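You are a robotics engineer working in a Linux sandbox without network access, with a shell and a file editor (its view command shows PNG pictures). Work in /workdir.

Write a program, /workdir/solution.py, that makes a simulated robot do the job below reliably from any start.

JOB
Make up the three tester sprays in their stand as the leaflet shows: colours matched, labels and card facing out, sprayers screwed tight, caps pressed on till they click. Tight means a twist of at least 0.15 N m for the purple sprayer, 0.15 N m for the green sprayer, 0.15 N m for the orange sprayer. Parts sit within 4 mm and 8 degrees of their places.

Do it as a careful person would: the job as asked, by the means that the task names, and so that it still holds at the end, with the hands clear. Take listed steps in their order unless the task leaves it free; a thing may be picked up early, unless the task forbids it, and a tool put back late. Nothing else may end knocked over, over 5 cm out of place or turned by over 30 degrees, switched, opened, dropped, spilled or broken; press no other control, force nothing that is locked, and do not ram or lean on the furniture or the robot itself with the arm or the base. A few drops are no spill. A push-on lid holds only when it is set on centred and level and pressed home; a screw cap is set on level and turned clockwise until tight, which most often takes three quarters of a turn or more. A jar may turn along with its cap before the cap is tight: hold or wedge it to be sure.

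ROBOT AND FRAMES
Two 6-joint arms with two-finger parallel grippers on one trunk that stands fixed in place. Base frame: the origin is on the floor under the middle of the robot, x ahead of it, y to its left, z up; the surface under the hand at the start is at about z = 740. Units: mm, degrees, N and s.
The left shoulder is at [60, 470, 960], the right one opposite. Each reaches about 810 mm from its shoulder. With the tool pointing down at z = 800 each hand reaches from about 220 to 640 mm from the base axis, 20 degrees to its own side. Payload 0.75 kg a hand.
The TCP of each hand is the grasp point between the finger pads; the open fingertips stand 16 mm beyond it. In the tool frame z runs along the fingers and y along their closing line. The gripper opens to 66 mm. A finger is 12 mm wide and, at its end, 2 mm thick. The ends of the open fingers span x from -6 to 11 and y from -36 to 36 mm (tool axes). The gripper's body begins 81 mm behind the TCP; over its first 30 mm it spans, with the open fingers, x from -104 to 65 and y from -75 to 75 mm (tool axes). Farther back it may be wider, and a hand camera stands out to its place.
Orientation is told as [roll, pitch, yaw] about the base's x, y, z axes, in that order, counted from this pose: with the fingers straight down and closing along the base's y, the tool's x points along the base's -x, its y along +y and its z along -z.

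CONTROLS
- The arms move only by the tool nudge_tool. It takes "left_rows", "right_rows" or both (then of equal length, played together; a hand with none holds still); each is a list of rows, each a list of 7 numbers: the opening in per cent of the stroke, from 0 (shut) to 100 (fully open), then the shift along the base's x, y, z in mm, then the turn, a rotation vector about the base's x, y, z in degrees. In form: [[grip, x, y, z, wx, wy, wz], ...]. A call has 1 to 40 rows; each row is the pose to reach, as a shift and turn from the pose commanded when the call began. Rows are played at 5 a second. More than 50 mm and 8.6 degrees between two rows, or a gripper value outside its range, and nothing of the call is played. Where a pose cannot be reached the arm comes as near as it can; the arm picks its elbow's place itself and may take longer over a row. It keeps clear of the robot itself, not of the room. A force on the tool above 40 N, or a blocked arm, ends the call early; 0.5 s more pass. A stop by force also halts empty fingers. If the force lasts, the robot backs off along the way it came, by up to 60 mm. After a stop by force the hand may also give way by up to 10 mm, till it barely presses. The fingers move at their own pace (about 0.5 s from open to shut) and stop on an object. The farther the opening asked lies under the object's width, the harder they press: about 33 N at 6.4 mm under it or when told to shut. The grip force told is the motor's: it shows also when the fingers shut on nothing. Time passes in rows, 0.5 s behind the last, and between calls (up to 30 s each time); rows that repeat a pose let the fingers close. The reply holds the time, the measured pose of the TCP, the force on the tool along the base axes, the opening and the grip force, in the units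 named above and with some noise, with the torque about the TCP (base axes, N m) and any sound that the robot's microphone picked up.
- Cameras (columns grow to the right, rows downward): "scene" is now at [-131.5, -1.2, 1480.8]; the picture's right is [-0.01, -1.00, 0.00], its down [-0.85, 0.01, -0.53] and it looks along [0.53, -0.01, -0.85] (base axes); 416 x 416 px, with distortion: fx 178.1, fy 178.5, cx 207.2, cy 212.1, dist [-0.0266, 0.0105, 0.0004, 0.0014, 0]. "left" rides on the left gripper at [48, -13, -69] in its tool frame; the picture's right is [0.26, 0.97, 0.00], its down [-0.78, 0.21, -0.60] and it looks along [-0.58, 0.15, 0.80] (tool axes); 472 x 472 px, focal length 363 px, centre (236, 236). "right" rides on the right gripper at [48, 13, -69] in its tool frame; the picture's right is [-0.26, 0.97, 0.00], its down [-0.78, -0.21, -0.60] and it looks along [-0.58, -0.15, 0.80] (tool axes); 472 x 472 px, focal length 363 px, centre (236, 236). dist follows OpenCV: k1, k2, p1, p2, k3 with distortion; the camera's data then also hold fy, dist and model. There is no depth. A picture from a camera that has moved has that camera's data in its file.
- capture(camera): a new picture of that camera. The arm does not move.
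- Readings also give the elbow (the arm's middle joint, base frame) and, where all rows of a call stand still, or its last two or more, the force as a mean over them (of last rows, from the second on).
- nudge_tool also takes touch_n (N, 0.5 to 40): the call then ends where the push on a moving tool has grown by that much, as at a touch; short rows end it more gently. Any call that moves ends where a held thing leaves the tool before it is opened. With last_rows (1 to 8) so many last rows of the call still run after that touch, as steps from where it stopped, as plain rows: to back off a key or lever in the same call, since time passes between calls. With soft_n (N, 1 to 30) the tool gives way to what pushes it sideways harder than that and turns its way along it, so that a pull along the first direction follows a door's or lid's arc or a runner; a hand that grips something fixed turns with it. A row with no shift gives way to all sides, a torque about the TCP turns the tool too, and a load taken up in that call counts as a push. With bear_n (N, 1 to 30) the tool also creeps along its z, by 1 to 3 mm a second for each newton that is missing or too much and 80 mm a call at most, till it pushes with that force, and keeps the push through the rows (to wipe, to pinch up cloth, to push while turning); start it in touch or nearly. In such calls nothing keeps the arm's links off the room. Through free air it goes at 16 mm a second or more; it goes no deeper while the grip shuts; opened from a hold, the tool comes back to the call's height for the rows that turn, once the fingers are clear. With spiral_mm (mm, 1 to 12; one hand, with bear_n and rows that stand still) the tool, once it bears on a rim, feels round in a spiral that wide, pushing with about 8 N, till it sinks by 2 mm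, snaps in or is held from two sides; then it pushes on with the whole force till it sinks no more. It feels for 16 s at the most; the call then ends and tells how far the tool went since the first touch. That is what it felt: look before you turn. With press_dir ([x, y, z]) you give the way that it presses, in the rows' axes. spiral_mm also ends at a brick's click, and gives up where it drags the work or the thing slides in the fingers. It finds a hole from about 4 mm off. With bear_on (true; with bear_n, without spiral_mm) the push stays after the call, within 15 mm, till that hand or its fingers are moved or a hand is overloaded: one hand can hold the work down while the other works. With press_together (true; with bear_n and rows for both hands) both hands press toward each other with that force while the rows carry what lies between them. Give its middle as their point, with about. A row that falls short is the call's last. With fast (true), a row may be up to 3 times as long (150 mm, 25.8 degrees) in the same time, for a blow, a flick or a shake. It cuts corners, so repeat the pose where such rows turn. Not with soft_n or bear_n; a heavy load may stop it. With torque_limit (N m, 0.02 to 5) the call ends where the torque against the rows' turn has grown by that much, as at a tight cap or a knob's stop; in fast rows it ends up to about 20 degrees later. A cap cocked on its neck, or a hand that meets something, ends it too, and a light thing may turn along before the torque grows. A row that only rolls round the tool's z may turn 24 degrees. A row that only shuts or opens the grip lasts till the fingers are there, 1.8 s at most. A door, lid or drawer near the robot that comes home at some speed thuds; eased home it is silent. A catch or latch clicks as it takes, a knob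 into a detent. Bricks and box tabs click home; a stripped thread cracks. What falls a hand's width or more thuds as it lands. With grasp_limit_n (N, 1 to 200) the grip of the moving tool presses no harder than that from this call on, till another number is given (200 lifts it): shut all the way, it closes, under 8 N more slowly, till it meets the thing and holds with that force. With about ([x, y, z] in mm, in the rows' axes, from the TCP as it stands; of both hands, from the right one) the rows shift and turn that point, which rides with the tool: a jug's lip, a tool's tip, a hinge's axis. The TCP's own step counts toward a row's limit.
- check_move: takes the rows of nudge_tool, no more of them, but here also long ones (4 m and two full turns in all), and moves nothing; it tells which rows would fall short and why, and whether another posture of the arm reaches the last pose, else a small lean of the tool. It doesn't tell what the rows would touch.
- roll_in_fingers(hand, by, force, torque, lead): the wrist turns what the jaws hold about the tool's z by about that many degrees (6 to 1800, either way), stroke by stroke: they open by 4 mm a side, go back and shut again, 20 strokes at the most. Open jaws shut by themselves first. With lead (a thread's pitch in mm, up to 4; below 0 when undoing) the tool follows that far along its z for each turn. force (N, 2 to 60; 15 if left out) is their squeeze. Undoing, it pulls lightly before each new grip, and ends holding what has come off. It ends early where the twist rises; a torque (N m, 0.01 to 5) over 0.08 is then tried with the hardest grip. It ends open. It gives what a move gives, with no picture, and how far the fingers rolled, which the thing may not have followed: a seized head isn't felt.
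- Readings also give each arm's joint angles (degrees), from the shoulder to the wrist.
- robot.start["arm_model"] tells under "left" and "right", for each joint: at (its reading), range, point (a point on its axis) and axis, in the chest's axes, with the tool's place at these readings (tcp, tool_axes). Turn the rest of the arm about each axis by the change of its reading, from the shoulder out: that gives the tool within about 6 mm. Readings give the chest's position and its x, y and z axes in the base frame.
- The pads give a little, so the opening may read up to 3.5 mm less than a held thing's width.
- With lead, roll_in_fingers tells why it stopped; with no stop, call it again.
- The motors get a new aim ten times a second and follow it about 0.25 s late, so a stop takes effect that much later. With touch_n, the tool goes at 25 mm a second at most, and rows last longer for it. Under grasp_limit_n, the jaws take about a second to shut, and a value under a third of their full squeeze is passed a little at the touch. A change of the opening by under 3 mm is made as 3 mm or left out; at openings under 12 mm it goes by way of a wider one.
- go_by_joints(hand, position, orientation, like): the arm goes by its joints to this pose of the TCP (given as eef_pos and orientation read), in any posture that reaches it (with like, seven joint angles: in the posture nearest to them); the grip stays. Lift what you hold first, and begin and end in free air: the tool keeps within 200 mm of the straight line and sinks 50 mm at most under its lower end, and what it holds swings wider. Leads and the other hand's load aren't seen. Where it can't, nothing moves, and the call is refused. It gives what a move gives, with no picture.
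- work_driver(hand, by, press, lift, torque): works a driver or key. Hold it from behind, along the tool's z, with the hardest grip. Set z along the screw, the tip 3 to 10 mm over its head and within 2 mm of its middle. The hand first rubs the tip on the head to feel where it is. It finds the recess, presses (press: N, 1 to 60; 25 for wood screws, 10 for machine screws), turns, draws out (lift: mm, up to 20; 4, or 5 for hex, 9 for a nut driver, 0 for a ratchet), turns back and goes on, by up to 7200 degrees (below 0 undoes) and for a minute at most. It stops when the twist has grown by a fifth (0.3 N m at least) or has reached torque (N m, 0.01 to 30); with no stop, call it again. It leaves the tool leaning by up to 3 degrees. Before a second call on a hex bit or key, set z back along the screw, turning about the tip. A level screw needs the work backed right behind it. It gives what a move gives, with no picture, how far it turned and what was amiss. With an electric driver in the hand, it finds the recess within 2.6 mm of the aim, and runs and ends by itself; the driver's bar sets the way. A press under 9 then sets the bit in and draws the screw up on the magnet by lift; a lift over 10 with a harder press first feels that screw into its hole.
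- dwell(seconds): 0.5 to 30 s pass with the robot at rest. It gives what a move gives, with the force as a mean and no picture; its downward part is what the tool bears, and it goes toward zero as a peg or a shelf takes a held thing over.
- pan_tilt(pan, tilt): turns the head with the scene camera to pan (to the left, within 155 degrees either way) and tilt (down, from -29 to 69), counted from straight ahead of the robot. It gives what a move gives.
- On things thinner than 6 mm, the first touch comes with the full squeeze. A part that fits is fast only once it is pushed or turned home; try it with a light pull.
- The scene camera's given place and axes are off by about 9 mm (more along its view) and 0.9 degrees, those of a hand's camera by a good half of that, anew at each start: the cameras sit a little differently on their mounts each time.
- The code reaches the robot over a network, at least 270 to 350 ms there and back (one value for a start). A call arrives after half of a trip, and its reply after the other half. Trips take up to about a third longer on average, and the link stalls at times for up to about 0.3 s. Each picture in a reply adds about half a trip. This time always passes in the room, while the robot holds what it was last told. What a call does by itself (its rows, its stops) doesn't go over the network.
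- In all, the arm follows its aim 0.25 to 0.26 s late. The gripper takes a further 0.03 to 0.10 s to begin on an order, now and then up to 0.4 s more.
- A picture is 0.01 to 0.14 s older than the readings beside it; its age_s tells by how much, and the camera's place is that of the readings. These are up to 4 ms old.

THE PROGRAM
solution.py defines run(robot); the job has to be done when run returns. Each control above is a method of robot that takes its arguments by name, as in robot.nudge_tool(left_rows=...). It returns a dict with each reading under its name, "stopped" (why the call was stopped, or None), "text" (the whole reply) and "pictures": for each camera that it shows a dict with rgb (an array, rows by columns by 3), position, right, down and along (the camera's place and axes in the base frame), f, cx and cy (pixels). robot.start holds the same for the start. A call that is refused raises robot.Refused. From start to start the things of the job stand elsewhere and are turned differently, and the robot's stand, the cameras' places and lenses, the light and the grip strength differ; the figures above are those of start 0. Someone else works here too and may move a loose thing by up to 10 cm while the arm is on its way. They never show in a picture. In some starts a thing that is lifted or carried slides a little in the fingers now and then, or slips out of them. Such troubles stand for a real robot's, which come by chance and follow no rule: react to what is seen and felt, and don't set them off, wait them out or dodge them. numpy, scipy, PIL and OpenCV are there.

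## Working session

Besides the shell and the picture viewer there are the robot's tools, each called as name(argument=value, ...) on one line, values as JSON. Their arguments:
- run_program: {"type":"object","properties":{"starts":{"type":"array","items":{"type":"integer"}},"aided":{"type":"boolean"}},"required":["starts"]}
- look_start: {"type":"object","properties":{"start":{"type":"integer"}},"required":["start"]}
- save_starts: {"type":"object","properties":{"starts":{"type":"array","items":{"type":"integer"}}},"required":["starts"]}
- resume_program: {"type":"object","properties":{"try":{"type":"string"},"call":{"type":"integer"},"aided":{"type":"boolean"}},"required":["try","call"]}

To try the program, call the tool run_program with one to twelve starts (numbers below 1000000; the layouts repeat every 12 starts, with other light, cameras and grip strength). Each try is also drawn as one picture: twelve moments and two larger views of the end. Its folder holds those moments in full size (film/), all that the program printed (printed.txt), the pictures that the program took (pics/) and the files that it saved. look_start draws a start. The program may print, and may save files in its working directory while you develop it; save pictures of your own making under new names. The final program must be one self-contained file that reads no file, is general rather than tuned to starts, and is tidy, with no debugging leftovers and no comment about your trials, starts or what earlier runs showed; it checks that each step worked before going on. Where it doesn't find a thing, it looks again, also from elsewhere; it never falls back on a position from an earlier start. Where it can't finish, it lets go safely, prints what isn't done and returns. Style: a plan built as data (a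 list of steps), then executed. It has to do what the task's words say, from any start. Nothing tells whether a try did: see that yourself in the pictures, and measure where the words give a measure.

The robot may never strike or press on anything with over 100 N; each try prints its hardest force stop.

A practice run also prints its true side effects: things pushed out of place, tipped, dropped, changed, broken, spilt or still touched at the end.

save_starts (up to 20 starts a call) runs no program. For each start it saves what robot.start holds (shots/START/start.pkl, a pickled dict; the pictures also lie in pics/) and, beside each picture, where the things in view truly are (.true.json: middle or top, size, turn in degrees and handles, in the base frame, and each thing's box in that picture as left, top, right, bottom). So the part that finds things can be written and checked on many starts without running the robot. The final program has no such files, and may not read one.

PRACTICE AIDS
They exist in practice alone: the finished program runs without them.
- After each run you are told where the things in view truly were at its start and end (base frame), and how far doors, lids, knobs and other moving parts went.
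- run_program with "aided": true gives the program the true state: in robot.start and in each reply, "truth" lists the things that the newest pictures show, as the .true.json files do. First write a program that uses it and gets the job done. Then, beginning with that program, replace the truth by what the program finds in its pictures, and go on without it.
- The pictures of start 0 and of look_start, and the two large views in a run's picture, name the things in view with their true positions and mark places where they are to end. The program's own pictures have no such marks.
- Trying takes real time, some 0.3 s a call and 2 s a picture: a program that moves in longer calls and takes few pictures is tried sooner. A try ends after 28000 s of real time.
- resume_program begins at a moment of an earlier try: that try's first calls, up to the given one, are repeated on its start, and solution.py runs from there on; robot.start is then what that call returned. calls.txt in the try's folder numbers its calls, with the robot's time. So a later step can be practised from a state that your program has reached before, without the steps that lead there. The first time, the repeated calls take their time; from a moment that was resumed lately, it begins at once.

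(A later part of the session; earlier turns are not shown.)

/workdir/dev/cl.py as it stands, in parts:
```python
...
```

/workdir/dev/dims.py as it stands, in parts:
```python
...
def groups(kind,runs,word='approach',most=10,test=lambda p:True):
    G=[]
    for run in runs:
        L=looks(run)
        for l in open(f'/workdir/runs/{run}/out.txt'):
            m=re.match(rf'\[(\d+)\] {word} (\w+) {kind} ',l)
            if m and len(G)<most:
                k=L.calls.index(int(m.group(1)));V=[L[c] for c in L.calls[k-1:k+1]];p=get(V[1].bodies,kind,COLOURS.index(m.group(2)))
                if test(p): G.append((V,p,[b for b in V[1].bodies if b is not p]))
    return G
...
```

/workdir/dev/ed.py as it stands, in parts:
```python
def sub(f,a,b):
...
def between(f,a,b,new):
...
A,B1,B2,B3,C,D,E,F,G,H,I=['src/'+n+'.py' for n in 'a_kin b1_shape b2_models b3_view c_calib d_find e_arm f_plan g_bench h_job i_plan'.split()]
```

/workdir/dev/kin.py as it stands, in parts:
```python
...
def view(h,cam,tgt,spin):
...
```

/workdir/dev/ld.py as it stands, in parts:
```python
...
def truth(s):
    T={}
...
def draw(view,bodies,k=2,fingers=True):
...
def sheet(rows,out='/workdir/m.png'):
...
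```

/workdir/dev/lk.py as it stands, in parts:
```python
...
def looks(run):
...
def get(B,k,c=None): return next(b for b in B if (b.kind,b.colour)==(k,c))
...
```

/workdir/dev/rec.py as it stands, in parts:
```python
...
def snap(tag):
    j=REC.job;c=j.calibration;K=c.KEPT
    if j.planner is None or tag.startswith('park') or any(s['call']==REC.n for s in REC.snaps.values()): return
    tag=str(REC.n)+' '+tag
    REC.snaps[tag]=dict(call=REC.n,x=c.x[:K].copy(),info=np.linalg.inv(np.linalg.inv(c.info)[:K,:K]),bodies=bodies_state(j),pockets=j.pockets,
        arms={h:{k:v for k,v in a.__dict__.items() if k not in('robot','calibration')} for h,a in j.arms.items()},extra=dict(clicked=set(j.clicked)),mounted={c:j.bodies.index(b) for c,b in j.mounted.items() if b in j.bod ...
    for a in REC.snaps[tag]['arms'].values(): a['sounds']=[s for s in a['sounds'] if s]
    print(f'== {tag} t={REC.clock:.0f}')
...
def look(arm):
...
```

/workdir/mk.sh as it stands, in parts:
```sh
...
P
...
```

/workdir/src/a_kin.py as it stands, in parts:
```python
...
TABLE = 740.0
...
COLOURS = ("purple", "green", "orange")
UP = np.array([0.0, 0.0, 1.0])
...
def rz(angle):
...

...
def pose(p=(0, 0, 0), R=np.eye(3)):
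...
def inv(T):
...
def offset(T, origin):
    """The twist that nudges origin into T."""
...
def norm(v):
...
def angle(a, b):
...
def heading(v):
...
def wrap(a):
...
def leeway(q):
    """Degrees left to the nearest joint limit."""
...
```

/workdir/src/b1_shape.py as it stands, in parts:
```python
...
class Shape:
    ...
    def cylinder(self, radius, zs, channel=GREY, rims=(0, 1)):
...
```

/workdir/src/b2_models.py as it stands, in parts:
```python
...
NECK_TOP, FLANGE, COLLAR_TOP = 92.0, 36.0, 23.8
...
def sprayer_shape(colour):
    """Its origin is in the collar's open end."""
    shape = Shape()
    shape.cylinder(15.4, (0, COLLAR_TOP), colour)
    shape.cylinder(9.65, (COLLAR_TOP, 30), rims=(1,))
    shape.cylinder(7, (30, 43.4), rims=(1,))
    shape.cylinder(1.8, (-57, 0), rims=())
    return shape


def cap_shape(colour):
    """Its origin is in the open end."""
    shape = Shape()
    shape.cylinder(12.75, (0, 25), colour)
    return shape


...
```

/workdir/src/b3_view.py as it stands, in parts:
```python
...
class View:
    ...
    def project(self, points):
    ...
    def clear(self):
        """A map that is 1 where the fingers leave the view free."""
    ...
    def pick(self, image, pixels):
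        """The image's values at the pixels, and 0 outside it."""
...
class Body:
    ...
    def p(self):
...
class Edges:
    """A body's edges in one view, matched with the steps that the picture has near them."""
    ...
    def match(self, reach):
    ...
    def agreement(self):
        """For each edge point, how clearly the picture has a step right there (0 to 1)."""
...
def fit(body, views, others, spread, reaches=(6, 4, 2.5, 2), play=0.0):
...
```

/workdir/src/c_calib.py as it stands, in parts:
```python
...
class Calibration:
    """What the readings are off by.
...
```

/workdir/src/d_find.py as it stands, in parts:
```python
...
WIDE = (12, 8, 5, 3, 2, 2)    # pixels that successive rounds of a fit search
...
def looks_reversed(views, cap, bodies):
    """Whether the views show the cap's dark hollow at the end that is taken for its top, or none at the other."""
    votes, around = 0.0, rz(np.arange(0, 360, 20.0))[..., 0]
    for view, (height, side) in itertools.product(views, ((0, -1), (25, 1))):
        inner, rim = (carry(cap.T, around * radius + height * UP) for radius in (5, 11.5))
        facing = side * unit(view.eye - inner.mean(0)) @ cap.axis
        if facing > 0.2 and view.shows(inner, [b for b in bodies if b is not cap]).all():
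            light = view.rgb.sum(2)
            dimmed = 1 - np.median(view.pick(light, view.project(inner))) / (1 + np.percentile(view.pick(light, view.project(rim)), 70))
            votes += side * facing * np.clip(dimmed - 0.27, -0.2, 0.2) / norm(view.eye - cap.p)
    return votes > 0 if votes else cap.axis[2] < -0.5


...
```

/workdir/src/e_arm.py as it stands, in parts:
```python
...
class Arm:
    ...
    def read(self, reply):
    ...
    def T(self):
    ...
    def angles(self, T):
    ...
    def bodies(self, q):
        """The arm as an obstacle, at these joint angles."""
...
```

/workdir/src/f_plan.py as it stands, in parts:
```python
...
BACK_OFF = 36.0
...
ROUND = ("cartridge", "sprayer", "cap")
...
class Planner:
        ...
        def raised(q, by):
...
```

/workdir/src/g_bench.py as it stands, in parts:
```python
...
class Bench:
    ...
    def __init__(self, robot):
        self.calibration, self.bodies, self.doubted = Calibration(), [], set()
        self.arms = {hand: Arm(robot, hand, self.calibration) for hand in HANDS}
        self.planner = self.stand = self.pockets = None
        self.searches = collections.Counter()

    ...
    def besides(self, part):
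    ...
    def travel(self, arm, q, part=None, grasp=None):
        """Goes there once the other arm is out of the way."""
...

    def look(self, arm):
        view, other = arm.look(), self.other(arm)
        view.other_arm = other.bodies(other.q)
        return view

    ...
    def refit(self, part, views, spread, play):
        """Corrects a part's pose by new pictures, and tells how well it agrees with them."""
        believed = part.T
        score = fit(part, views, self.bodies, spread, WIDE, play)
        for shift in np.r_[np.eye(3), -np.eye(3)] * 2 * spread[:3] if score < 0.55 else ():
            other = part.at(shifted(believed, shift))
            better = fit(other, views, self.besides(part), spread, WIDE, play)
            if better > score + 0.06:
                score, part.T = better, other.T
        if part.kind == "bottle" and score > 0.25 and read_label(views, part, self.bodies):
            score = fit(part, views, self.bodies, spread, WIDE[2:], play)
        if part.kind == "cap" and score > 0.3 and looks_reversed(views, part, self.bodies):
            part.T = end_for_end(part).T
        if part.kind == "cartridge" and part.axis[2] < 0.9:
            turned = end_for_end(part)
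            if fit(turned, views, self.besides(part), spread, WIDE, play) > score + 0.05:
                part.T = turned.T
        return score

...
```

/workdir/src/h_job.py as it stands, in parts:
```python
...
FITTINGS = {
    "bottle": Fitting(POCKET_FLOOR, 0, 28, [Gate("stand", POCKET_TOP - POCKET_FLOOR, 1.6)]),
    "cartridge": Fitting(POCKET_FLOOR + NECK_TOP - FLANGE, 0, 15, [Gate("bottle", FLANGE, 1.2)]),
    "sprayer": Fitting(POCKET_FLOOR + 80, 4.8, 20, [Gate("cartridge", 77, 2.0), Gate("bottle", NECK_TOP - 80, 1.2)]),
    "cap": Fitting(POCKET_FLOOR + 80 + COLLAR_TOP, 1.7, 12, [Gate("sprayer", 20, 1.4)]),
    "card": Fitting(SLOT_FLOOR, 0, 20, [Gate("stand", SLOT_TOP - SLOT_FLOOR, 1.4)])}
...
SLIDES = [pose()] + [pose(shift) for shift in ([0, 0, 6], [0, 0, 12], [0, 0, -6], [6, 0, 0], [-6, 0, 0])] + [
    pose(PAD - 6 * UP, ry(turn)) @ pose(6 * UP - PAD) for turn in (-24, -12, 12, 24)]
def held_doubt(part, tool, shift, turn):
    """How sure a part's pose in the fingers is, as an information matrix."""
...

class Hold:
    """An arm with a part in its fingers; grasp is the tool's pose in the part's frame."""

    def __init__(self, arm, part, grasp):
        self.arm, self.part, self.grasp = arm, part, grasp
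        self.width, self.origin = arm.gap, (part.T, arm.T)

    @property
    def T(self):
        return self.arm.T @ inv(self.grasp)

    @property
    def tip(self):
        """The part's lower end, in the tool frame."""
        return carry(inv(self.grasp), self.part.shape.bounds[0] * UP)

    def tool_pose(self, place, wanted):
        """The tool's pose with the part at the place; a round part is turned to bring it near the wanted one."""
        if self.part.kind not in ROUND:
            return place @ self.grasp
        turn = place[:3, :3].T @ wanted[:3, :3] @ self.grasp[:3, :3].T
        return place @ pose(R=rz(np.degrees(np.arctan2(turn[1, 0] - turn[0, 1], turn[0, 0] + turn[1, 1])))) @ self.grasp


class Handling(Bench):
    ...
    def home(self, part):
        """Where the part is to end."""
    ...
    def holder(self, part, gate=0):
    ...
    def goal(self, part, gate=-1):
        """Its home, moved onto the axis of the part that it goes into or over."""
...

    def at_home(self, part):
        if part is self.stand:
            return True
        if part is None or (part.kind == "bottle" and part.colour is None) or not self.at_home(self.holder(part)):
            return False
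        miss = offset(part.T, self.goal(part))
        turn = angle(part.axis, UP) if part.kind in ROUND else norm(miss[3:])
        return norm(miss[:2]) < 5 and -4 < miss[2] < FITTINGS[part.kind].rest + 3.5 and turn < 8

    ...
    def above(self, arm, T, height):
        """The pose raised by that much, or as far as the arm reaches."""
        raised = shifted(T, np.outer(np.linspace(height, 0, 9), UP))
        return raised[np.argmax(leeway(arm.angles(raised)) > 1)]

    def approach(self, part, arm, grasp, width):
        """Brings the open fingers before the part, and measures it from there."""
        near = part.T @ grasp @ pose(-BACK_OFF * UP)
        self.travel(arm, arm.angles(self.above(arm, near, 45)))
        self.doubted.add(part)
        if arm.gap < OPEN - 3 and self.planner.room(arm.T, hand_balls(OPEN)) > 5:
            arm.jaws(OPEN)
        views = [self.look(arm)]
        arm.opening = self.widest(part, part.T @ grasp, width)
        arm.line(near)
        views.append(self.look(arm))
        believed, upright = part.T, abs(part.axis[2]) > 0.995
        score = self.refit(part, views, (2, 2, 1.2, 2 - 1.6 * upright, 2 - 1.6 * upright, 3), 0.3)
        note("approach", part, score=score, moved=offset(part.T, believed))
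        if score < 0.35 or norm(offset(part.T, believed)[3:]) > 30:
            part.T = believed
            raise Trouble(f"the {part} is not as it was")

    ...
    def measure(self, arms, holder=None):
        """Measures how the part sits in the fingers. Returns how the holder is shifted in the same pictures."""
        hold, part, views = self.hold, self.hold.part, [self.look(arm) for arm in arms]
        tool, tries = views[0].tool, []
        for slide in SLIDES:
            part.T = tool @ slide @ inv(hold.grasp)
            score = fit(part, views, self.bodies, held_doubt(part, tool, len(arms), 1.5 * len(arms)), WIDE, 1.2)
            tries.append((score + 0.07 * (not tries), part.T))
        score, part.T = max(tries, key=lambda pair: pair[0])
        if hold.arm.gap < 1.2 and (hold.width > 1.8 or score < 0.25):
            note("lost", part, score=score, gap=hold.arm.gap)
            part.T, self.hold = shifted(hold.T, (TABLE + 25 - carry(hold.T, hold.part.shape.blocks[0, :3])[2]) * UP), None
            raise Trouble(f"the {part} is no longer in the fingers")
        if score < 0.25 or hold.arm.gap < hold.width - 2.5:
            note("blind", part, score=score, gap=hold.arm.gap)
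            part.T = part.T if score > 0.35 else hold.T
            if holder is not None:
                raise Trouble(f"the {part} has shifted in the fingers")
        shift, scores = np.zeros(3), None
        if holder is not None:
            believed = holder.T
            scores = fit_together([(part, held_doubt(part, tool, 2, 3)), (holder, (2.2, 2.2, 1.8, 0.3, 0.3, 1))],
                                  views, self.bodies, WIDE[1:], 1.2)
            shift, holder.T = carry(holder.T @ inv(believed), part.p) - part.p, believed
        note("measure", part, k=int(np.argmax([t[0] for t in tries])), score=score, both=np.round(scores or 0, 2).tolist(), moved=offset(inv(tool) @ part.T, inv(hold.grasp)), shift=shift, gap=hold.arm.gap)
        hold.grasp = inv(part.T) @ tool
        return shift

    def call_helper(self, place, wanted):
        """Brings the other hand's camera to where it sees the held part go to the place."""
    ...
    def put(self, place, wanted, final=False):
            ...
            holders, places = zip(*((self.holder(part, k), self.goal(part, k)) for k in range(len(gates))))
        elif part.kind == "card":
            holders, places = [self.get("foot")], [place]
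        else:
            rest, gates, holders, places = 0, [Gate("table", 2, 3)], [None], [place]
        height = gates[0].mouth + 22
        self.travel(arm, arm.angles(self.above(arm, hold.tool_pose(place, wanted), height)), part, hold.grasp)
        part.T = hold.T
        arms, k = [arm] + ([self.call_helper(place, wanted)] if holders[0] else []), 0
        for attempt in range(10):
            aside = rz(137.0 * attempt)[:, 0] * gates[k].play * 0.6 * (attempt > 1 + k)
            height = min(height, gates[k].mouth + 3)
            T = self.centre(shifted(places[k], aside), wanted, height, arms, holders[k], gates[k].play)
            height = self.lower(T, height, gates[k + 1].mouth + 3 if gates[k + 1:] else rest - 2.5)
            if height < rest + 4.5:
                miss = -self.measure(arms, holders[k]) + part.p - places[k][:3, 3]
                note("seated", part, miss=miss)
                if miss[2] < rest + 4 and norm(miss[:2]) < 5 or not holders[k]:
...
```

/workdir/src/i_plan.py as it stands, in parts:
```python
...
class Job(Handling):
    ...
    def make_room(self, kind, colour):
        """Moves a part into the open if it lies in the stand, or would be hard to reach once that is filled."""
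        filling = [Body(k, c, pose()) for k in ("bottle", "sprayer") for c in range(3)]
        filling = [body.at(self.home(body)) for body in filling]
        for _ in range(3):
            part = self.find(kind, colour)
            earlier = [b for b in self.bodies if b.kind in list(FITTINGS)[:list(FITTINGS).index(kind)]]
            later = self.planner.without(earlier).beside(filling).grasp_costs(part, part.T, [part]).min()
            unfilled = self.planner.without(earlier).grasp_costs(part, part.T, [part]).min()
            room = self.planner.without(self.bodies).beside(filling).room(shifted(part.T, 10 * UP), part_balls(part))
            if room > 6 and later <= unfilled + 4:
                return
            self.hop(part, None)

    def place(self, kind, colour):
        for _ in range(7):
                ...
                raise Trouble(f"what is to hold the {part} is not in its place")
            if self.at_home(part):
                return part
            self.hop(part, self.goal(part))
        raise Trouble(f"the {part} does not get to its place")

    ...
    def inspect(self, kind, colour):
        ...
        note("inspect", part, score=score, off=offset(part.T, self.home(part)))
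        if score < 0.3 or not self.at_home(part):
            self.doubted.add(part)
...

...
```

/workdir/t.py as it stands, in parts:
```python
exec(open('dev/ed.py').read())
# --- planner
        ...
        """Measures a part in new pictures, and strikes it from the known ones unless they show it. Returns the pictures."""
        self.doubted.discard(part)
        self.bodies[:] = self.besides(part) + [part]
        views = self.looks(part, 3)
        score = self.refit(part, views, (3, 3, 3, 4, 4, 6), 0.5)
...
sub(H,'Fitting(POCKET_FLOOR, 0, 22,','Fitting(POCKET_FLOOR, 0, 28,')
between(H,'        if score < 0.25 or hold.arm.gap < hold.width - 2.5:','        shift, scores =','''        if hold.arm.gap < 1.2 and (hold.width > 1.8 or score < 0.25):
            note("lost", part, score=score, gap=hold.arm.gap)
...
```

View /workdir/m.png

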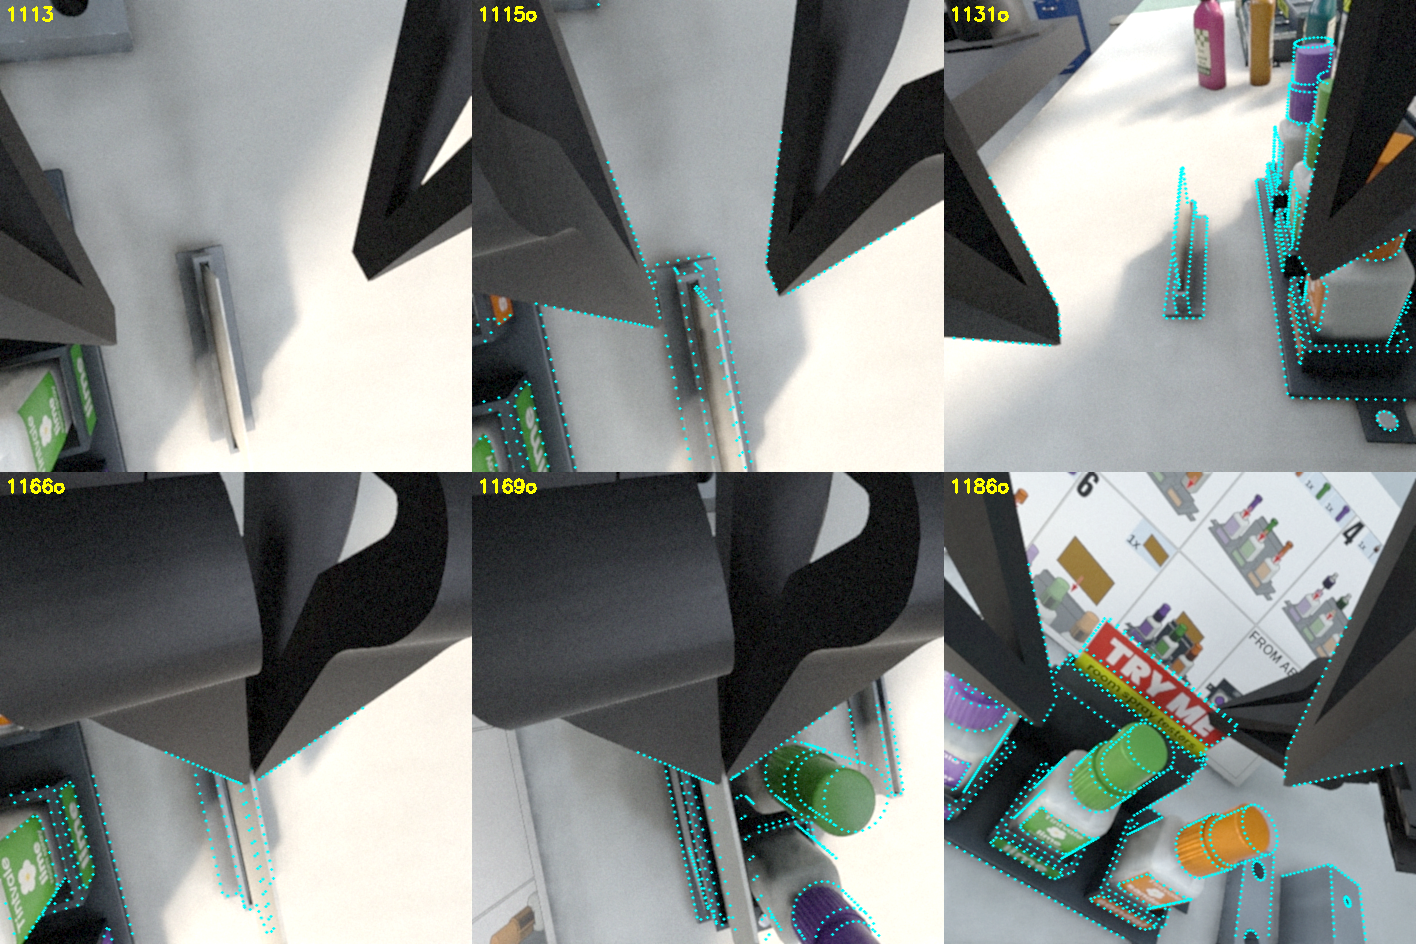

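```bash
cd /workdir; python3 dev/cl.py 020_start95 447 456 "orange scent" | cut -c1-200;  python3 dev/cl.py 020_start95 475 482 "orange scent" | cut -c1-200; awk -F'[][]' '($2>=100 && $2<=260)' runs/020_start95/out.txt | cut -c1-200 | awk 'NR<36'
```

```text
447 nudge r t=809 n=5 [78, -1, -4, -50, 0, 1, -1]  p=[596, -172, 828] gap=51.0 g=0.0 F=[0, 1, 0] Tz=-0.02 | [608.0, -169.0, 762.0] y3 t0  
448 captu r t=0 | [608.0, -169.0, 762.0] y3 t0  
449 nudge r t=811 n=3 [78, 7, 2, -14, 1, 0, 0]  p=[600, -172, 809] gap=51.0 g=0.0 F=[-4, -2, 0] Tz=-0.03 | [608.0, -169.0, 762.0] y3 t0  
450 nudge r t=812 n=2 [78, 1, 0, 0, 0, 0, -1]  p=[601, -172, 810] gap=51.0 g=0.1 F=[-6, -3, 1] Tz=0.02 | [608.0, -169.0, 762.0] y3 t0  
451 nudge r t=814 n=3 [78, 1, -2, -18, -1, 0, 1]  p=[602, -172, 792] gap=51.0 g=0.1 F=[-4, -2, 1] Tz=-0.04 | [608.0, -169.0, 762.0] y3 t0  
452 nudge r t=815 n=2 [78, 5, 3, 21, 1, -2, 0]  p=[602, -172, 794] gap=51.0 g=0.0 F=[1, 2, -2] Tz=0.01 | [608.0, -169.0, 762.0] y3 t0  
453 nudge r t=817 n=2 [78, 1, -1, 1, 0, 0, 0]  p=[605, -173, 797] gap=51.0 g=0.1 F=[2, 1, -2] Tz=0.02 | [608.0, -169.0, 762.0] y3 t0  
454 nudge r t=819 n=6 [0, -1, 2, -6, 0, 1, 0] 15 p=[608, -171, 805] gap=0.0 g=2.8 F=[-1, 0, 0] Tz=-0.02 | [608.0, -169.0, 762.0] y3 t0  
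455 nudge r t=821 n=6 [0, 2, 2, 8, 0, -1, 0] 15 p=[608, -172, 806] gap=0.0 g=3.1 F=[-3, -2, 0] Tz=0.02 | [608.0, -169.0, 762.0] y3 t0  
456 nudge r t=823 n=3 [24, 0, 0, 1, 0, 0, 0] 200 p=[609, -171, 807] gap=16.0 g=0.0 F=[-2, -1, -1] Tz=-0.04 | [608.0, -169.0, 762.0] y3 t0  
475 captu r t=0 | [608.0, -169.0, 762.0] y3 t0  
476 nudge r t=879 n=3 [78, 8, 1, -15, 1, 0, 1]  p=[598, -174, 807] gap=51.0 g=0.1 F=[-5, -3, 0] Tz=0.01 | [608.0, -169.0, 762.0] y3 t0  
477 nudge r t=880 n=2 [78, 0, 0, 0, 0, 0, 0]  p=[600, -173, 808] gap=51.0 g=0.1 F=[-5, -2, 2] Tz=-0.06 | [608.0, -169.0, 762.0] y3 t0  
478 nudge r t=882 n=2 [78, 4, 0, -13, 0, 0, 0]  p=[604, -173, 797] gap=51.0 g=0.0 F=[-2, -1, 0] Tz=-0.04 | [608.0, -169.0, 762.0] y3 t0  
479 nudge r t=884 n=6 [0, -2, 3, 7, 0, 0, 0] 15 p=[604, -173, 800] gap=20.2 g=15.3 F=[-2, -1, 0] Tz=0.04 | [608.0, -169.0, 764.0] y3 t1  
480 nudge r t=886 n=6 [0, 1, 1, 63, 1, -1, 1]  p=[603, -172, 846] gap=20.0 g=15.1 F=[2, 0, -1] Tz=-0.02 | [606.0, -169.0, 810.0] y3 t1  
481 captu r t=0 | [606.0, -169.0, 810.0] y3 t1  
482 nudge r t=894 n=25 [0, -81, -53, 69, 3, 15, -119]  p=[527, -222, 926] gap=20.0 g=15.1 F=[6, 2, 0] Tz=0.03 | [525.0, -219.0, 889.0] y-116 t7  
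[100] route bottle cost=5.32 hand=left lean=0.00 to=[350. 160. 740.]
[104] approach bottle score=0.80 moved=[ 0.9  0.5  0.2  0.2 -0.5 -4.1]
[110] measure bottle k=0 score=0.69 both=0 moved=[ 0.5 -0.   0.5  0.   0.1  0.5] shift=[0. 0. 0.] gap=21.40
[112] measure bottle k=0 score=0.79 both=0 moved=[ 0.2  0.1  0.1 -0.1  0.2  0.2] shift=[0. 0. 0.] gap=21.40
[114] down  height=-2.00 off=[ 0.7 -0.1  2.4] force=[-0.9  1.8  6.2]
[115] down  height=-2.50 off=[ 1.5 -1.2  3.2] force=[-1.   1.6  8.8]
[116] measure bottle k=0 score=0.82 both=0 moved=[ 0.7  0.6  0.  -0.4  0.5  0.3] shift=[0. 0. 0.] gap=21.40
[116] seated bottle miss=[1.4 0.1 0.5]
[120] put bottle score=0.75 off=[-0.  -1.9  0.3] lean=0.40
[126] identified purple bottle  TRUE mine-[ 3.8 -3.1  0.3] tilt 0/0.4 yaw -178/179
[126] route purple bottle cost=9.52 hand=right lean=40.00 to=[503.1 -88.2 746. ] TRUE mine-[ 3.8 -3.1  0.3] tilt 0/0.4 yaw -178/179
[133] approach purple bottle score=0.84 moved=[ 0.4  0.2 -0.1 -0.1 -0.2  5.5] TRUE mine-[ 4.  -2.9  0.2] tilt 0/0.5 yaw -178/-175
[141] measure purple bottle k=1 score=0.73 both=0 moved=[ 4.2  0.2 -0.5  0.9  0.9  1.6] shift=[0. 0. 0.] gap=21.40 TRUE mine-[ 6.6 -1.3 -0.3] tilt 1/0.5 yaw -160/-177
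[147] measure purple bottle k=0 score=0.75 both=[0.68, 0.75] moved=[ 2.2 -0.  -2.3 -2.7  0.5 -3.2] shift=[-2.   2.2  0.2] gap=21.20 TRUE mine-[ 3.3 -1.6 -0.7] tilt 1/0.6 yaw -72/-86
[153] measure purple bottle k=0 score=0.79 both=[0.72, 0.72] moved=[ 2.2 -0.5 -2.2 -3.7  1.  -4.6] shift=[ 0.4 -0.2 -0. ] gap=21.20 TRUE mine-[ 4.5 -3.5 -0.5] tilt 1/1.2 yaw -76/-84
[157] down  height=20.00 off=[-0.2  0.7  0.7] force=[ 0.9 -1.5  2.2]
[158] down  height=14.00 off=[ 0.9 -0.1  4.8] force=[ 0.2 -1.1  4.6]
[159] down  height=5.75 off=[ 0.3  4.8 11.8] force=[-0.4 -0.1  9.8]
[162] measure purple bottle k=0 score=0.82 both=[0.75, 0.74] moved=[ 3.2  0.4 -3.4 -0.3  2.9  0.2] shift=[ 1.5 -1.1 -0.3] gap=21.10 TRUE mine-[ 5.  -4.5 -0.5] tilt 3/3.0 yaw -83/-90
[168] measure purple bottle k=0 score=0.81 both=[0.74, 0.73] moved=[ 0.  -0.1 -0.   0.1  0.  -0. ] shift=[ 1.4 -1.  -0.1] gap=21.00 TRUE mine-[ 4.4 -3.6 -0.2] tilt 1/0.0 yaw -83/-90
[173] down  height=15.59 off=[-0.1  0.4  2.9] force=[-0.9 -0.9  4.2]
[174] down  height=9.59 off=[-0.8  3.2  8.2] force=[-2.5 -2.1  7.7]
[177] measure purple bottle k=0 score=0.83 both=[0.76, 0.73] moved=[ 2.3  0.2 -2.6 -0.3  2.3 -0.1] shift=[ 1.2 -0.9 -0.7] gap=21.00 TRUE mine-[ 4.3 -3.6 -0.5] tilt 2/2.3 yaw -83/-90
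[183] measure purple bottle k=0 score=0.83 both=[0.75, 0.73] moved=[ 0.2 -0.1 -0.1  0.   0.3 -0. ] shift=[ 1.2 -0.7 -0.1] gap=21.00 TRUE mine-[ 4.4 -3.7 -0.8] tilt 0/0.2 yaw -84/-90
[184] down  height=15.78 off=[0.3 0.8 2.6] force=[-1.3 -0.9  3.2]
[185] down  height=9.78 off=[-0.2  3.2  8.2] force=[-0.8 -0.6  6.7]
[188] measure purple bottle k=0 score=0.82 both=[0.75, 0.74] moved=[ 1.5  0.1 -1.7 -0.1  1.4  0.1] shift=[ 1.5 -0.9 -0.5] gap=21.00 TRUE mine-[ 5.4 -4.3 -1.1] tilt 1/1.3 yaw -83/-90
[194] measure purple bottle k=0 score=0.81 both=[0.74, 0.74] moved=[ 0.1 -0.2 -0.   0.1  0.  -0.1] shift=[ 1.2 -0.9 -0.3] gap=21.00 TRUE mine-[ 4.1 -3.7 -0.1] tilt 0/0.2 yaw -83/-90
[197] down  height=15.98 off=[-0.8  1.   2.8] force=[-2.6 -2.7  4.1]
[198] down  height=9.98 off=[-1.2  3.5  8.3] force=[-4.1 -1.7  9.2]
[201] measure purple bottle k=0 score=0.82 both=[0.75, 0.74] moved=[ 2.1 -0.1 -2.3 -0.1  2.5 -0. ] shift=[ 1.  -0.  -0.8] gap=21.00 TRUE mine-[ 4.1 -2.7 -1.2] tilt 2/2.5 yaw -84/-90
[207] measure purple bottle k=0 score=0.81 both=[0.74, 0.73] moved=[-0.6  0.   0.4  0.2 -0.9  0.3] shift=[ 1.   0.1 -0.1] gap=21.00 TRUE mine-[ 4.4 -3.5 -0.7] tilt 1/1.0 yaw -84/-90
[212] down  height=16.24 off=[1.2 1.  2.2] force=[-5.4 -3.3  2.1]
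[213] down  height=10.24 off=[0.2 3.5 8. ] force=[ 0.1 -0.3  5.8]
[216] measure purple bottle k=0 score=0.83 both=[0.76, 0.74] moved=[ 2.   0.  -2.9 -0.1  2.3 -0. ] shift=[ 1.  -0.1  0. ] gap=21.00 TRUE mine-[ 4.1 -3.7 -0.2] tilt 3/2.3 yaw -83/-90
```

```bash
cd /workdir; python3 - <<'EOF'
exec(open('/workdir/dev/lk.py').read().split("if __name__")[0])
L=looks('020_start95');ims=[]
for c in (133,141,167,168):
    v=L[c];b=get(v.bodies,'bottle',0);im=draw(v,[b] if c!=133 else [],2,False);p=(v.project(b.core)*2);p=944-p;x,y=np.clip(p,240,704).astype(int);ims.append(im[y-240:y+240,x-240:x+240].copy())
sheet([ims[:2],ims[2:]])
EOF
```

```text
(no output)
```

View /workdir/m.png

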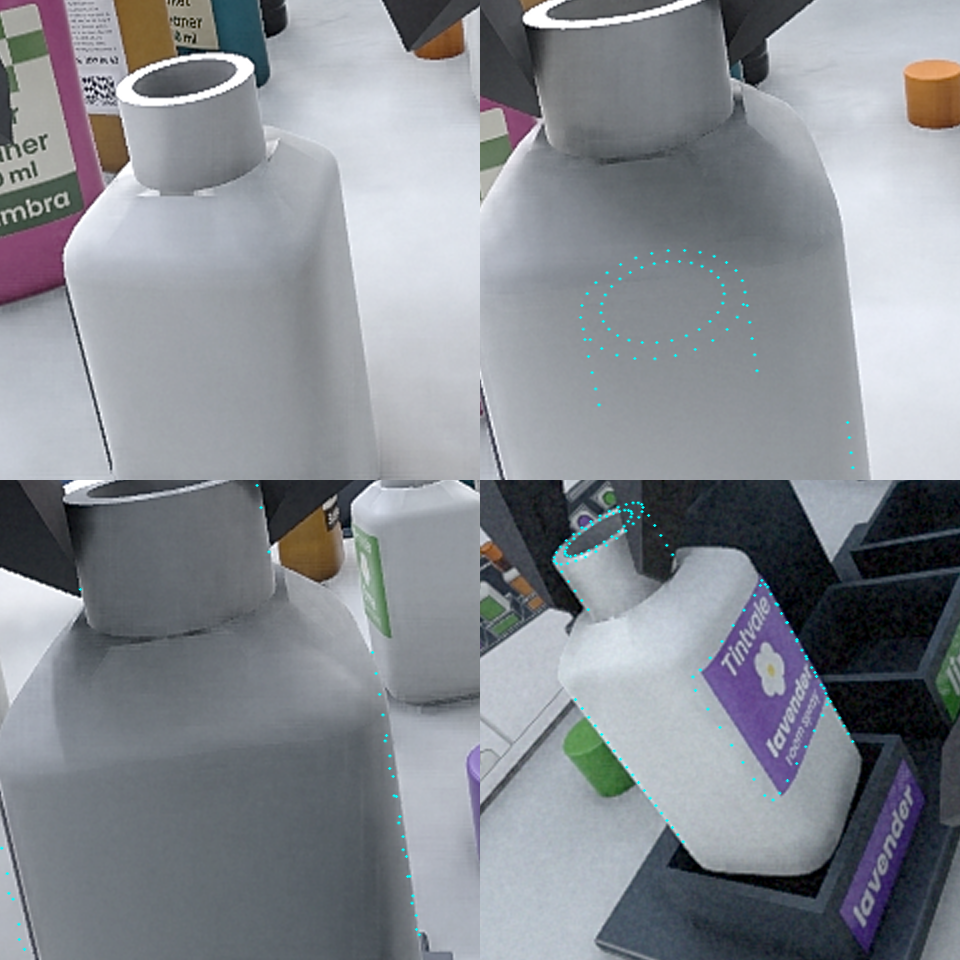

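```bash
cd /workdir; cat dev/ed.py; cat > /tmp/e.py <<'EOF'
exec(open('dev/ed.py').read())
sub(B2,'shape.cylinder(15.4, (0, COLLAR_TOP), colour)','shape.cylinder(15.5, (0, COLLAR_TOP), colour)')
sub(B2,'shape.cylinder(1.8, (-57, 0), rims=())','shape.cylinder(2.0, (-57, 0), rims=())')
sub(B2,'shape.cylinder(12.75, (0, 25), colour)','shape.cylinder(13.0, (0, 25), colour)')
sub(D,'''            light = view.rgb.sum(2)
''','''            light = view.rgb.max(2)
''')
sub(D,'''            dimmed = 1 - np.median(view.pick(light, view.project(inner))) / (1 + np.percentile(view.pick(light, view.project(rim)), 70))
            votes += side * facing * np.clip(dimmed - 0.27, -0.2, 0.2) / norm(view.eye - cap.p)''',
'''            within, without = (view.pick(light, view.project(points)) for points in (inner, rim))
            dimmed = 1 - np.median(within) / (1 + np.percentile(without, 70))
            votes += side * facing * np.clip(dimmed - 0.52, -0.2, 0.2) / norm(view.eye - cap.p)''')
sub(G,'''        self.calibration, self.bodies, self.doubted = Calibration(), [], set()
''','''        self.calibration, self.bodies, self.doubted, self.seated = Calibration(), [], set(), set()
''')
sub(G,'''        if part.kind == "cap" and score > 0.3 and looks_reversed(views, part, self.bodies):''',
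'''        if part.kind == "cap" and score > 0.3 and part.p[2] < TABLE + 90 and looks_reversed(views, part, self.bodies):''')
sub(G,'''        self.doubted.discard(part)
        self.bodies[:] = self.besides(part) + [part]''','''        self.doubted.discard(part)
        self.seated.discard(part)
        self.bodies[:] = self.besides(part) + [part]''')
between(H,'    def at_home(self, part):','    def look(self, arm):','''    def at_home(self, part):
        if part is self.stand or part in self.seated:
            return True
        if part is None or (part.kind == "bottle" and part.colour is None):
            return False
        return self.at_home(self.holder(part)) and sits_at(part, self.goal(part))

''')
sub(H,'''class Hold:
''','''def sits_at(part, place):
    miss = offset(part.T, place)
    turn = angle(part.axis, UP) if part.kind in ROUND else norm(miss[3:])
    return norm(miss[:2]) < 5 and -4 < miss[2] < FITTINGS[part.kind].rest + 3.5 and turn < 8


class Hold:
''')
sub(H,'''        return raised[np.argmax(leeway(arm.angles(raised)) > 1)]''','''        return raised[np.argmax(np.r_[leeway(arm.angles(raised[:-1])) > 1, True])]''')
sub(H,'''        near = part.T @ grasp @ pose(-BACK_OFF * UP)
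        self.travel(arm, arm.angles(self.above(arm, near, 45)))''','''        near = part.T @ grasp @ pose(-BACK_OFF * UP)
        views = self.looks(part, 1, -part.T[:3, 0]) if part.kind == "card" else []
        self.travel(arm, arm.angles(self.above(arm, near, 45)))''')
sub(H,'''        views = [self.look(arm)]
        arm.opening = self.widest''','''        views.append(self.look(arm))
        arm.opening = self.widest''')
sub(H,'''        note("approach", part, score=score, moved=offset(part.T, believed))
        if score < 0.35 or norm(offset(part.T, believed)[3:]) > 30:''','''        latest = Edges(part, views[-1], self.bodies)
        gone = len(latest.local) > 20 and latest.agreement().mean() < 0.15
        note("approach", part, score=score, latest=latest.agreement().mean(), n=len(latest.local), moved=offset(part.T, believed))
        if gone or score < 0.33 or norm(offset(part.T, believed)[3:]) > 30:''')
between(H,'        tool, tries = views[0].tool, []','        if hold.arm.gap < 1.2 and','''        tool = views[0].tool

        def refit(guesses, bias):
            """Fits the part from each guess; the first one is preferred by bias."""
            tries = []
            for part.T in guesses:
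                doubt = held_doubt(part, tool, len(arms), 1.5 * len(arms))
                tries.append((fit(part, views, self.bodies, doubt, WIDE, 1.2) + bias * (not tries), part.T))
            best, part.T = max(tries, key=lambda pair: pair[0])
            return best

        score = refit(tool @ np.array(SLIDES) @ inv(hold.grasp), 0.14 / len(arms))
        if part.kind == "bottle":
            refit(part.T @ pose(R=rz(np.array([0.0, -7, 7, -15, 15]))), 0.04 / len(arms) ** 2)
''')
sub(H,'''note("measure", part, k=int(np.argmax([t[0] for t in tries])), score=score,''','''note("measure", part, k=int(norm(offset(inv(tool) @ part.T, inv(hold.grasp))) > 6), score=score,''')
sub(H,'''        arms, k = [arm] + ([self.call_helper(place, wanted)] if holders[0] else []), 0
''','''        arms, k = [arm], 0
        with contextlib.suppress(*[Trouble] * (not final)):
            arms.append(self.call_helper(place, wanted))
''')
sub(I,'if room > 6 and later <= unfilled + 4:','if room > 6 and later <= min(unfilled + 4, 10):')
sub(I,'''            if self.at_home(part):
                return part''','''            if self.at_home(part):
                self.seated.add(part)
                return part''')
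sub(I,'if score < 0.3 or not self.at_home(part):','if score < 0.3 or not sits_at(part, self.home(part)):')
EOF
python3 /tmp/e.py; sed -i 's/extra=dict(clicked=set(j.clicked)),/extra=dict(clicked=set(j.clicked)),seated=[j.bodies.index(b) for b in j.seated if b in j.bodies],/; s/job.doubted={job.bodies\[i\] for i in S\[.doubted.\]};/&job.seated={job.bodies[i] for i in S.get("seated",[])};/' dev/rec.py; grep -c seated dev/rec.py
cat > /tmp/t5.py <<'EOF'
exec(open('/workdir/dev/lk.py').read().split("if __name__")[0])
import re
def note(*a,**k): pass
for st in sys.argv[1:]:
    run='020_start'+st;L=looks(run);o=[];ap=[]
    for l in open(f'/workdir/runs/{run}/out.txt'):
        m=re.match(r'\[(\d+)\] measure (\w+) bottle .*both=\[',l)
        if m:
            c=int(m[1]);v=[L[c-1],L[c]];B=v[1].bodies;part=get(B,'bottle',COLOURS.index(m[2]));t=v[1].truth.get(('bottle',part.colour)) or v[0].truth.get(('bottle',part.colour))
            tool=v[0].tool;T0=part.T;r=[]
            for s in (0,-7,7,-15,15):
                part.T=T0@pose(R=rz(s));sc=fit(part,v,B,held_doubt(part,tool,2,3),WIDE,1.2);r.append((sc+.01*(not r),wrap(heading(part.T[:3,0])-90-t['yaw'])))
            o.append('%.0f>%.0f'%(r[0][1],max(r)[1]));del L[c],L[c-1]
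        m=re.match(r'\[(\d+)\] approach (\w+) (\w+)',l)
        if m and m[3]!='score':
            c=int(m[1]);v=[L[L.calls[L.calls.index(c)-1]],L[c]];B=v[1].bodies;part=get(B,m[3],COLOURS.index(m[2])) if m[2] in COLOURS else None
        elif m and m[2]=='card':
            c=int(m[1]);v=[L[L.calls[L.calls.index(c)-1]],L[c]];B=v[1].bodies;part=get(B,'card')
        if m and part is not None and (m[3]!='score' or m[2]=='card'):
            sc=fit(part,v,B,(2,2,1.2,2,2,3),WIDE,.3);e=Edges(part,v[-1],B);a=e.agreement().mean()
            if a<.4 or sc<.45: ap.append(f'{c}{part.kind[:4]} {sc:.2f}/{a:.2f} n{len(e.local)}')
            L.clear()
    print(st,' '.join(o),'|',ap,flush=True)
EOF
(python3 /tmp/t5.py 84 85 86 87 88 89 > /tmp/a.txt 2>&1 & python3 /tmp/t5.py 90 91 92 93 94 95 > /tmp/b.txt 2>&1; wait); cat /tmp/a.txt /tmp/b.txt | cut -c1-330
```

```text
def sub(f,a,b):
    f='/workdir/'+f;s=open(f).read();assert s.count(a)>=1,(f,a);open(f,'w').write(s.replace(a,b,1))
def between(f,a,b,new):
    f='/workdir/'+f;s=open(f).read();i=s.index(a);j=s.index(b,i) if b else len(s);open(f,'w').write(s[:i]+new+s[j:])
A,B1,B2,B3,C,D,E,F,G,H,I=['src/'+n+'.py' for n in 'a_kin b1_shape b2_models b3_view c_calib d_find e_arm f_plan g_bench h_job i_plan'.split()]
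2
84 -1>-1 -1>-1 -2>1 -1>-1 -1>-1 -1>-1 -0>-0 2>2 -0>-0 | ['883cap 0.59/0.39 n59', '954cap 0.39/0.00 n59']
85 -1>-1 -1>-1 -0>-0 1>1 1>1 2>2 1>0 -1>-1 -0>-0 | ['841cap 0.65/0.32 n59', '854cap 0.28/0.00 n59', '988card 0.40/0.36 n36']
86 -2>-2 -2>-2 -2>-2 -14>-0 -1>-1 -1>-1 9>-0 8>-1 6>-1 -2>-2 -1>-1 | ['534spra 0.51/0.34 n115', '802spra 0.65/0.18 n107', '927cap 0.63/0.37 n59', '938cap 0.68/0.37 n59', '976cap 0.52/0.25 n58', '1028cap 0.40/0.31 n59', '1065cap 0.46/0.33 n59']
87 -1>-1 -1>-1 -1>-1 -1>-1 -1>-1 -2>-2 -1>-1 -1>-1 -1>-1 | ['987cap 0.51/0.38 n59']
88 -1>-1 -1>-1 -1>-1 2>-2 -1>-1 -1>-1 -1>-1 -2>-2 -2>-2 | ['306cart 0.83/0.34 n51', '1235cap 0.58/0.25 n58', '1248cap 0.70/0.21 n59']
89 11>-6 0>0 1>1 -0>-0 0>0 -0>-0 1>1 1>1 1>1 | ['1200cap 0.45/0.34 n59']
90 -2>-2 -1>-1 -1>1 3>-1 -1>-1 -1>-1 8>0 1>-1 1>-1 | ['171bott 0.42/0.30 n136', '572spra 0.03/0.04 n135', '668spra 0.63/0.27 n117', '966cap 0.67/0.37 n59', '1090cap 0.58/0.35 n59']
91 -2>-2 -2>-2 -2>-2 -1>-1 -0>-0 0>1 -1>-1 2>2 0>0 | ['855cap 0.60/0.40 n59', '980cap 0.54/0.35 n59', '995card 0.32/0.26 n34']
92 -2>-2 -1>-1 -1>-1 1>1 1>1 2>-1 -2>-2 -1>-1 -1>-1 | ['366spra 0.69/0.24 n117', '822cap 0.43/0.39 n59']
93 -2>-2 -1>-1 -2>-2 2>-0 1>1 -1>-1 -1>-1 -0>-0 -1>-1 -1>-1 -1>-1 | ['171bott 0.63/0.36 n104', '280cart 0.68/0.38 n86', '321cart 0.73/0.25 n78', '879spra 0.66/0.22 n115', '1010cap 0.70/0.33 n59', '1048cap 0.56/0.36 n58', '1102cap 0.51/0.32 n58', '1115card 0.35/0.33 n35', '1136card 0.37/0.30 n34', '1158card 0.29/0.29 n35']
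94 0>0 -1>1 0>0 -2>-2 0>0 -0>1 -1>-1 -2>-2 -1>-1 | ['774cap 0.62/0.37 n58', '875cap 0.56/0.36 n58']
95 -15>-1 -8>-1 -7>-1 -7>-1 -7>-1 -6>-0 -7>-1 -7>-1 -6>-0 -6>-1 -7>-1 -7>-1 -6>-1 -6>-0 -3>-1 -3>-2 -2>-2 1>1 1>1 1>2 -1>-1 -1>-1 -2>-2 | ['68spra 0.81/0.29 n107', '969cap 0.45/0.32 n58']
```

```bash
cd /workdir; sed -i 's/latest.agreement().mean() < 0.15/latest.agreement().mean() < 0.1/' src/h_job.py; (python3 dev/dry.py plan 72 73 74 75 76 77 > /tmp/a.txt 2>&1 & python3 dev/dry.py plan 78 79 80 81 82 83 > /tmp/b.txt 2>&1; wait); cat /tmp/a.txt /tmp/b.txt | cut -c1-330; for s in 73 74 79 81; do echo $s; grep -m3 -n "Setback\|^==.*recovered" runs/019_start$s/out.txt | cut -c1-150; done
```

```text
0 22s pbot:6l30 gbot:8l40 obot:11l10> obot:6r10 pcar:9r30 gcar:8r20 ocar:16l40> ocar:8r10 pspr:8r50 Tl100 gspr:10r70 Tr100 ospr:9r70 Tr125 pcap:8l30 gcap:7r20 ocap:7r10 ccar:9r40 []
1 25s ospr:13r100> pbot:6l30 gbot:9l40 obot:12l10> obot:6r20 pcar:9l30 gcar:8r20 ocar:8r10 pspr:18r110> pspr:8l50 Tl100 gspr:16r100> gspr:8r60 Tr100 ospr:9r50 Tr125 pcap:8r30 gcap:9l40 ocap:7r10 ccar:9r40 []
2 22s pbot:12l10> pbot:6l30 gbot:12l20> gbot:6r20 obot:12l0> obot:6r20 pcar:9r30 gcar:9r30 ocar:8r10 pspr:9r60 Tl100 gspr:9r50 Tr125 ospr:9r50 Tr125 pcap:8l30 gcap:9r30 ocap:7r10 ccar:8r40 []
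3 26s gspr:9r100> pbot:6r20 gbot:14l40> gbot:6r10 obot:6r0 pcar:8l30 gcar:8r10 ocar:8r0 pspr:12r80 Tr125 gspr:11l50 Tr125 ospr:23r130> ospr:8r50 Tr125 pcap:8l30 gcap:7r10 ocap:8r30 ccar:6r20 []
4 28s ospr:7r110> pbot:6l20 gbot:12l30> gbot:6r20 obot:13l30> obot:6r20 pcar:8l20 gcar:10r10 ocar:14r90 pspr:11r70 Tl125 gspr:17r120> gspr:9l60 Tr125 ospr:9r50 Tr125 pcap:7l20 gcap:8l40 ocap:10l50 ccar:7r30 []
5 22s pbot:12r0> pbot:6l30 gbot:13l30> gbot:6r20 obot:8r50 pcar:9r30 gcar:21r80 gcar:11r70 ocar:14l30> ocar:8r10 pspr:9r70 Tl100 gspr:7r20 Tr125 ospr:8r50 Tr125 pcap:8l30 gcap:9l40 ocap:10r40 ccar:8r40 []
6 24s pbot:7l30 gbot:infl170> gbot:12l0> gbot:6r20 obot:11l10> obot:6r10 pcar:10r30 gcar:8r20 ocar:8r10 pspr:12r60 Tl75 gspr:8r50 Tr100 ospr:9r80 Tr125 pcap:8l30 gcap:7r20 ocap:13l0> ocap:7r10 ccar:9r50 []
7 26s pbot:6l30 gbot:infl170> gbot:8l40 obot:11r60 pcar:9r40 gcar:8r20 ocar:8r20 pspr:9r70 Tl100 gspr:9r60 Tr100 ospr:20r110> ospr:8r50 Tr125 pcap:8l30 gcap:7r20 ocap:14l30> ocap:7r10 ccar:9r40 []
8 24s pbot:6r20 gbot:19l50> gbot:5r10 obot:9r50 pcar:10r10 gcar:8r0 ocar:8r0 pspr:12r80 Tr125 gspr:12r70 Tr125 ospr:16r60 Tr125 pcap:7r0 gcap:6r0 ocap:6r0 ccar:6r0 []
9 19s pbot:7l30 gbot:12l30> gbot:6r20 obot:7r10 pcar:11r40 gcar:8r20 ocar:8r10 pspr:13r70 Tl100 gspr:14r70 Tr125 ospr:23r70> ospr:8r50 Tr125 pcap:8l30 gcap:9l40 ocap:7r20 ccar:8r40 []
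10 23s pbot:6l20 gbot:7l30 obot:6r20 pcar:9r30 gcar:8r10 ocar:8r10 pspr:10r60 Tl125 gspr:16r100> gspr:8r60 Tr125 ospr:9r70 Tr125 pcap:9r20 gcap:7r10 ocap:10l50 ccar:7r30 []
11 26s gspr:17r80> gcap:infl170> pbot:12l0> pbot:6r30 gbot:10r60 obot:6r10 pcar:8r10 gcar:8r0 ocar:10r10 pspr:9r70 Tr125 gspr:8r70 Tr125 ospr:8r50 Tr125 pcap:9l40 gcap:6r0 ocap:15l30> ocap:6r10 ccar:6r10 []
73
7:Setback: the right arm stopped in row 1 (right hand): the held thing left the tool; the commanded pose is now the measured one.
9:== 89 recovered t=196
28:Setback: the left arm stopped in row 5 (left hand): the held thing left the tool; the commanded pose is now the measured one.
74
38:Setback: the right arm stopped in row 12 (right hand): the held thing left the tool; the commanded pose is now the measured one.
40:== 174 recovered t=352
70:Setback: the bottle is not as it was.
79
52:Setback: the right arm stopped in row 7 (right hand): the held thing left the tool; the commanded pose is now the measured one.
54:== 203 recovered t=405
56:Setback: the orange bottle is nowhere to be seen.
81
40:Setback: the right arm stopped in row 5 (right hand): the held thing left the tool; the commanded pose is now the measured one.
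42:== 189 recovered t=380
44:Setback: the orange bottle is nowhere to be seen.
```

```bash
cd /workdir; FIRST=3 LAST=1 CAP=450 ./mk.sh full 019_start79 203
```

```text
203 recovered
```

resume_program(try="019_start79", call=203, aided=true)

```text
start 79: the program ran to its end; ended at 665 s after 100 calls; force stops 0; side effects: none; picture: runs/021_start79/film.png
truly, at the start (base frame, mm): lavender tester bottle middle [369.0, 46.0, 786.0], turned -32.0 degrees; purple scent cartridge middle [394.0, -193.0, 762.0], turned 143.0 degrees; lime tester bottle middle [639.0, -10.0, 786.0], turned 17.0 degrees; green scent cartridge middle [476.0, -400.0, 762.0], turned -148.0 degrees; sandal tester bottle middle [528.0, 124.0, 786.0], turned -5.0 degrees; orange scent cartridge middle [659.0, -439.0, 762.0], turned -54.0 degrees; tester card middle [449.0, -60.0, 772.0], turned -90.0 degrees; purple sprayer middle [391.0, -367.0, 756.0], turned 91.0 degrees; purple spray cap middle [508.0, 260.0, 752.0], turned 11.0 degrees; green sprayer middle [306.0, -221.0, 756.0], turned -42.0 degrees; green spray cap middle [498.0, -157.0, 752.0], turned 163.0 degrees; orange sprayer middle [442.0, -302.0, 756.0], turned -78.0 degrees; orange spray cap middle [658.0, 222.0, 752.0], turned 68.0 degrees; trial floor cleaner bottle middle [465.0, 360.0, 813.0], turned -55.0 degrees; trial bathroom cleaner bottle middle [545.0, 360.0, 813.0], turned 80.0 degrees; trial toilet cleaner bottle middle [630.0, 356.0, 815.0], turned -115.0 degrees
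truly, at the end (base frame, mm): lavender tester bottle middle [551.0, 14.0, 792.0], turned -90.0 degrees; purple scent cartridge middle [394.0, -193.0, 762.0], turned 143.0 degrees; lime tester bottle middle [551.0, -60.0, 792.0], turned -90.0 degrees; green scent cartridge middle [476.0, -400.0, 762.0], turned -148.0 degrees; sandal tester bottle middle [551.0, -134.0, 792.0], turned -89.0 degrees; orange scent cartridge middle [659.0, -439.0, 762.0], turned -54.0 degrees; tester card middle [449.0, -60.0, 772.0], turned -90.0 degrees; purple sprayer middle [391.0, -367.0, 756.0], turned 91.0 degrees; purple spray cap middle [508.0, 260.0, 752.0], turned 11.0 degrees; green sprayer middle [306.0, -221.0, 756.0], turned -42.0 degrees; green spray cap middle [498.0, -157.0, 752.0], turned 163.0 degrees; orange sprayer middle [442.0, -302.0, 756.0], turned -78.0 degrees; orange spray cap middle [658.0, 222.0, 752.0], turned 68.0 degrees; trial floor cleaner bottle middle [465.0, 360.0, 813.0], turned -55.0 degrees; trial toilet cleaner price card middle [452.0, 492.0, 770.0], turned -90.0 degrees; trial floor cleaner price card middle [452.0, 584.0, 770.0], turned -90.0 degrees
UNDONE [] setbacks 0
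```

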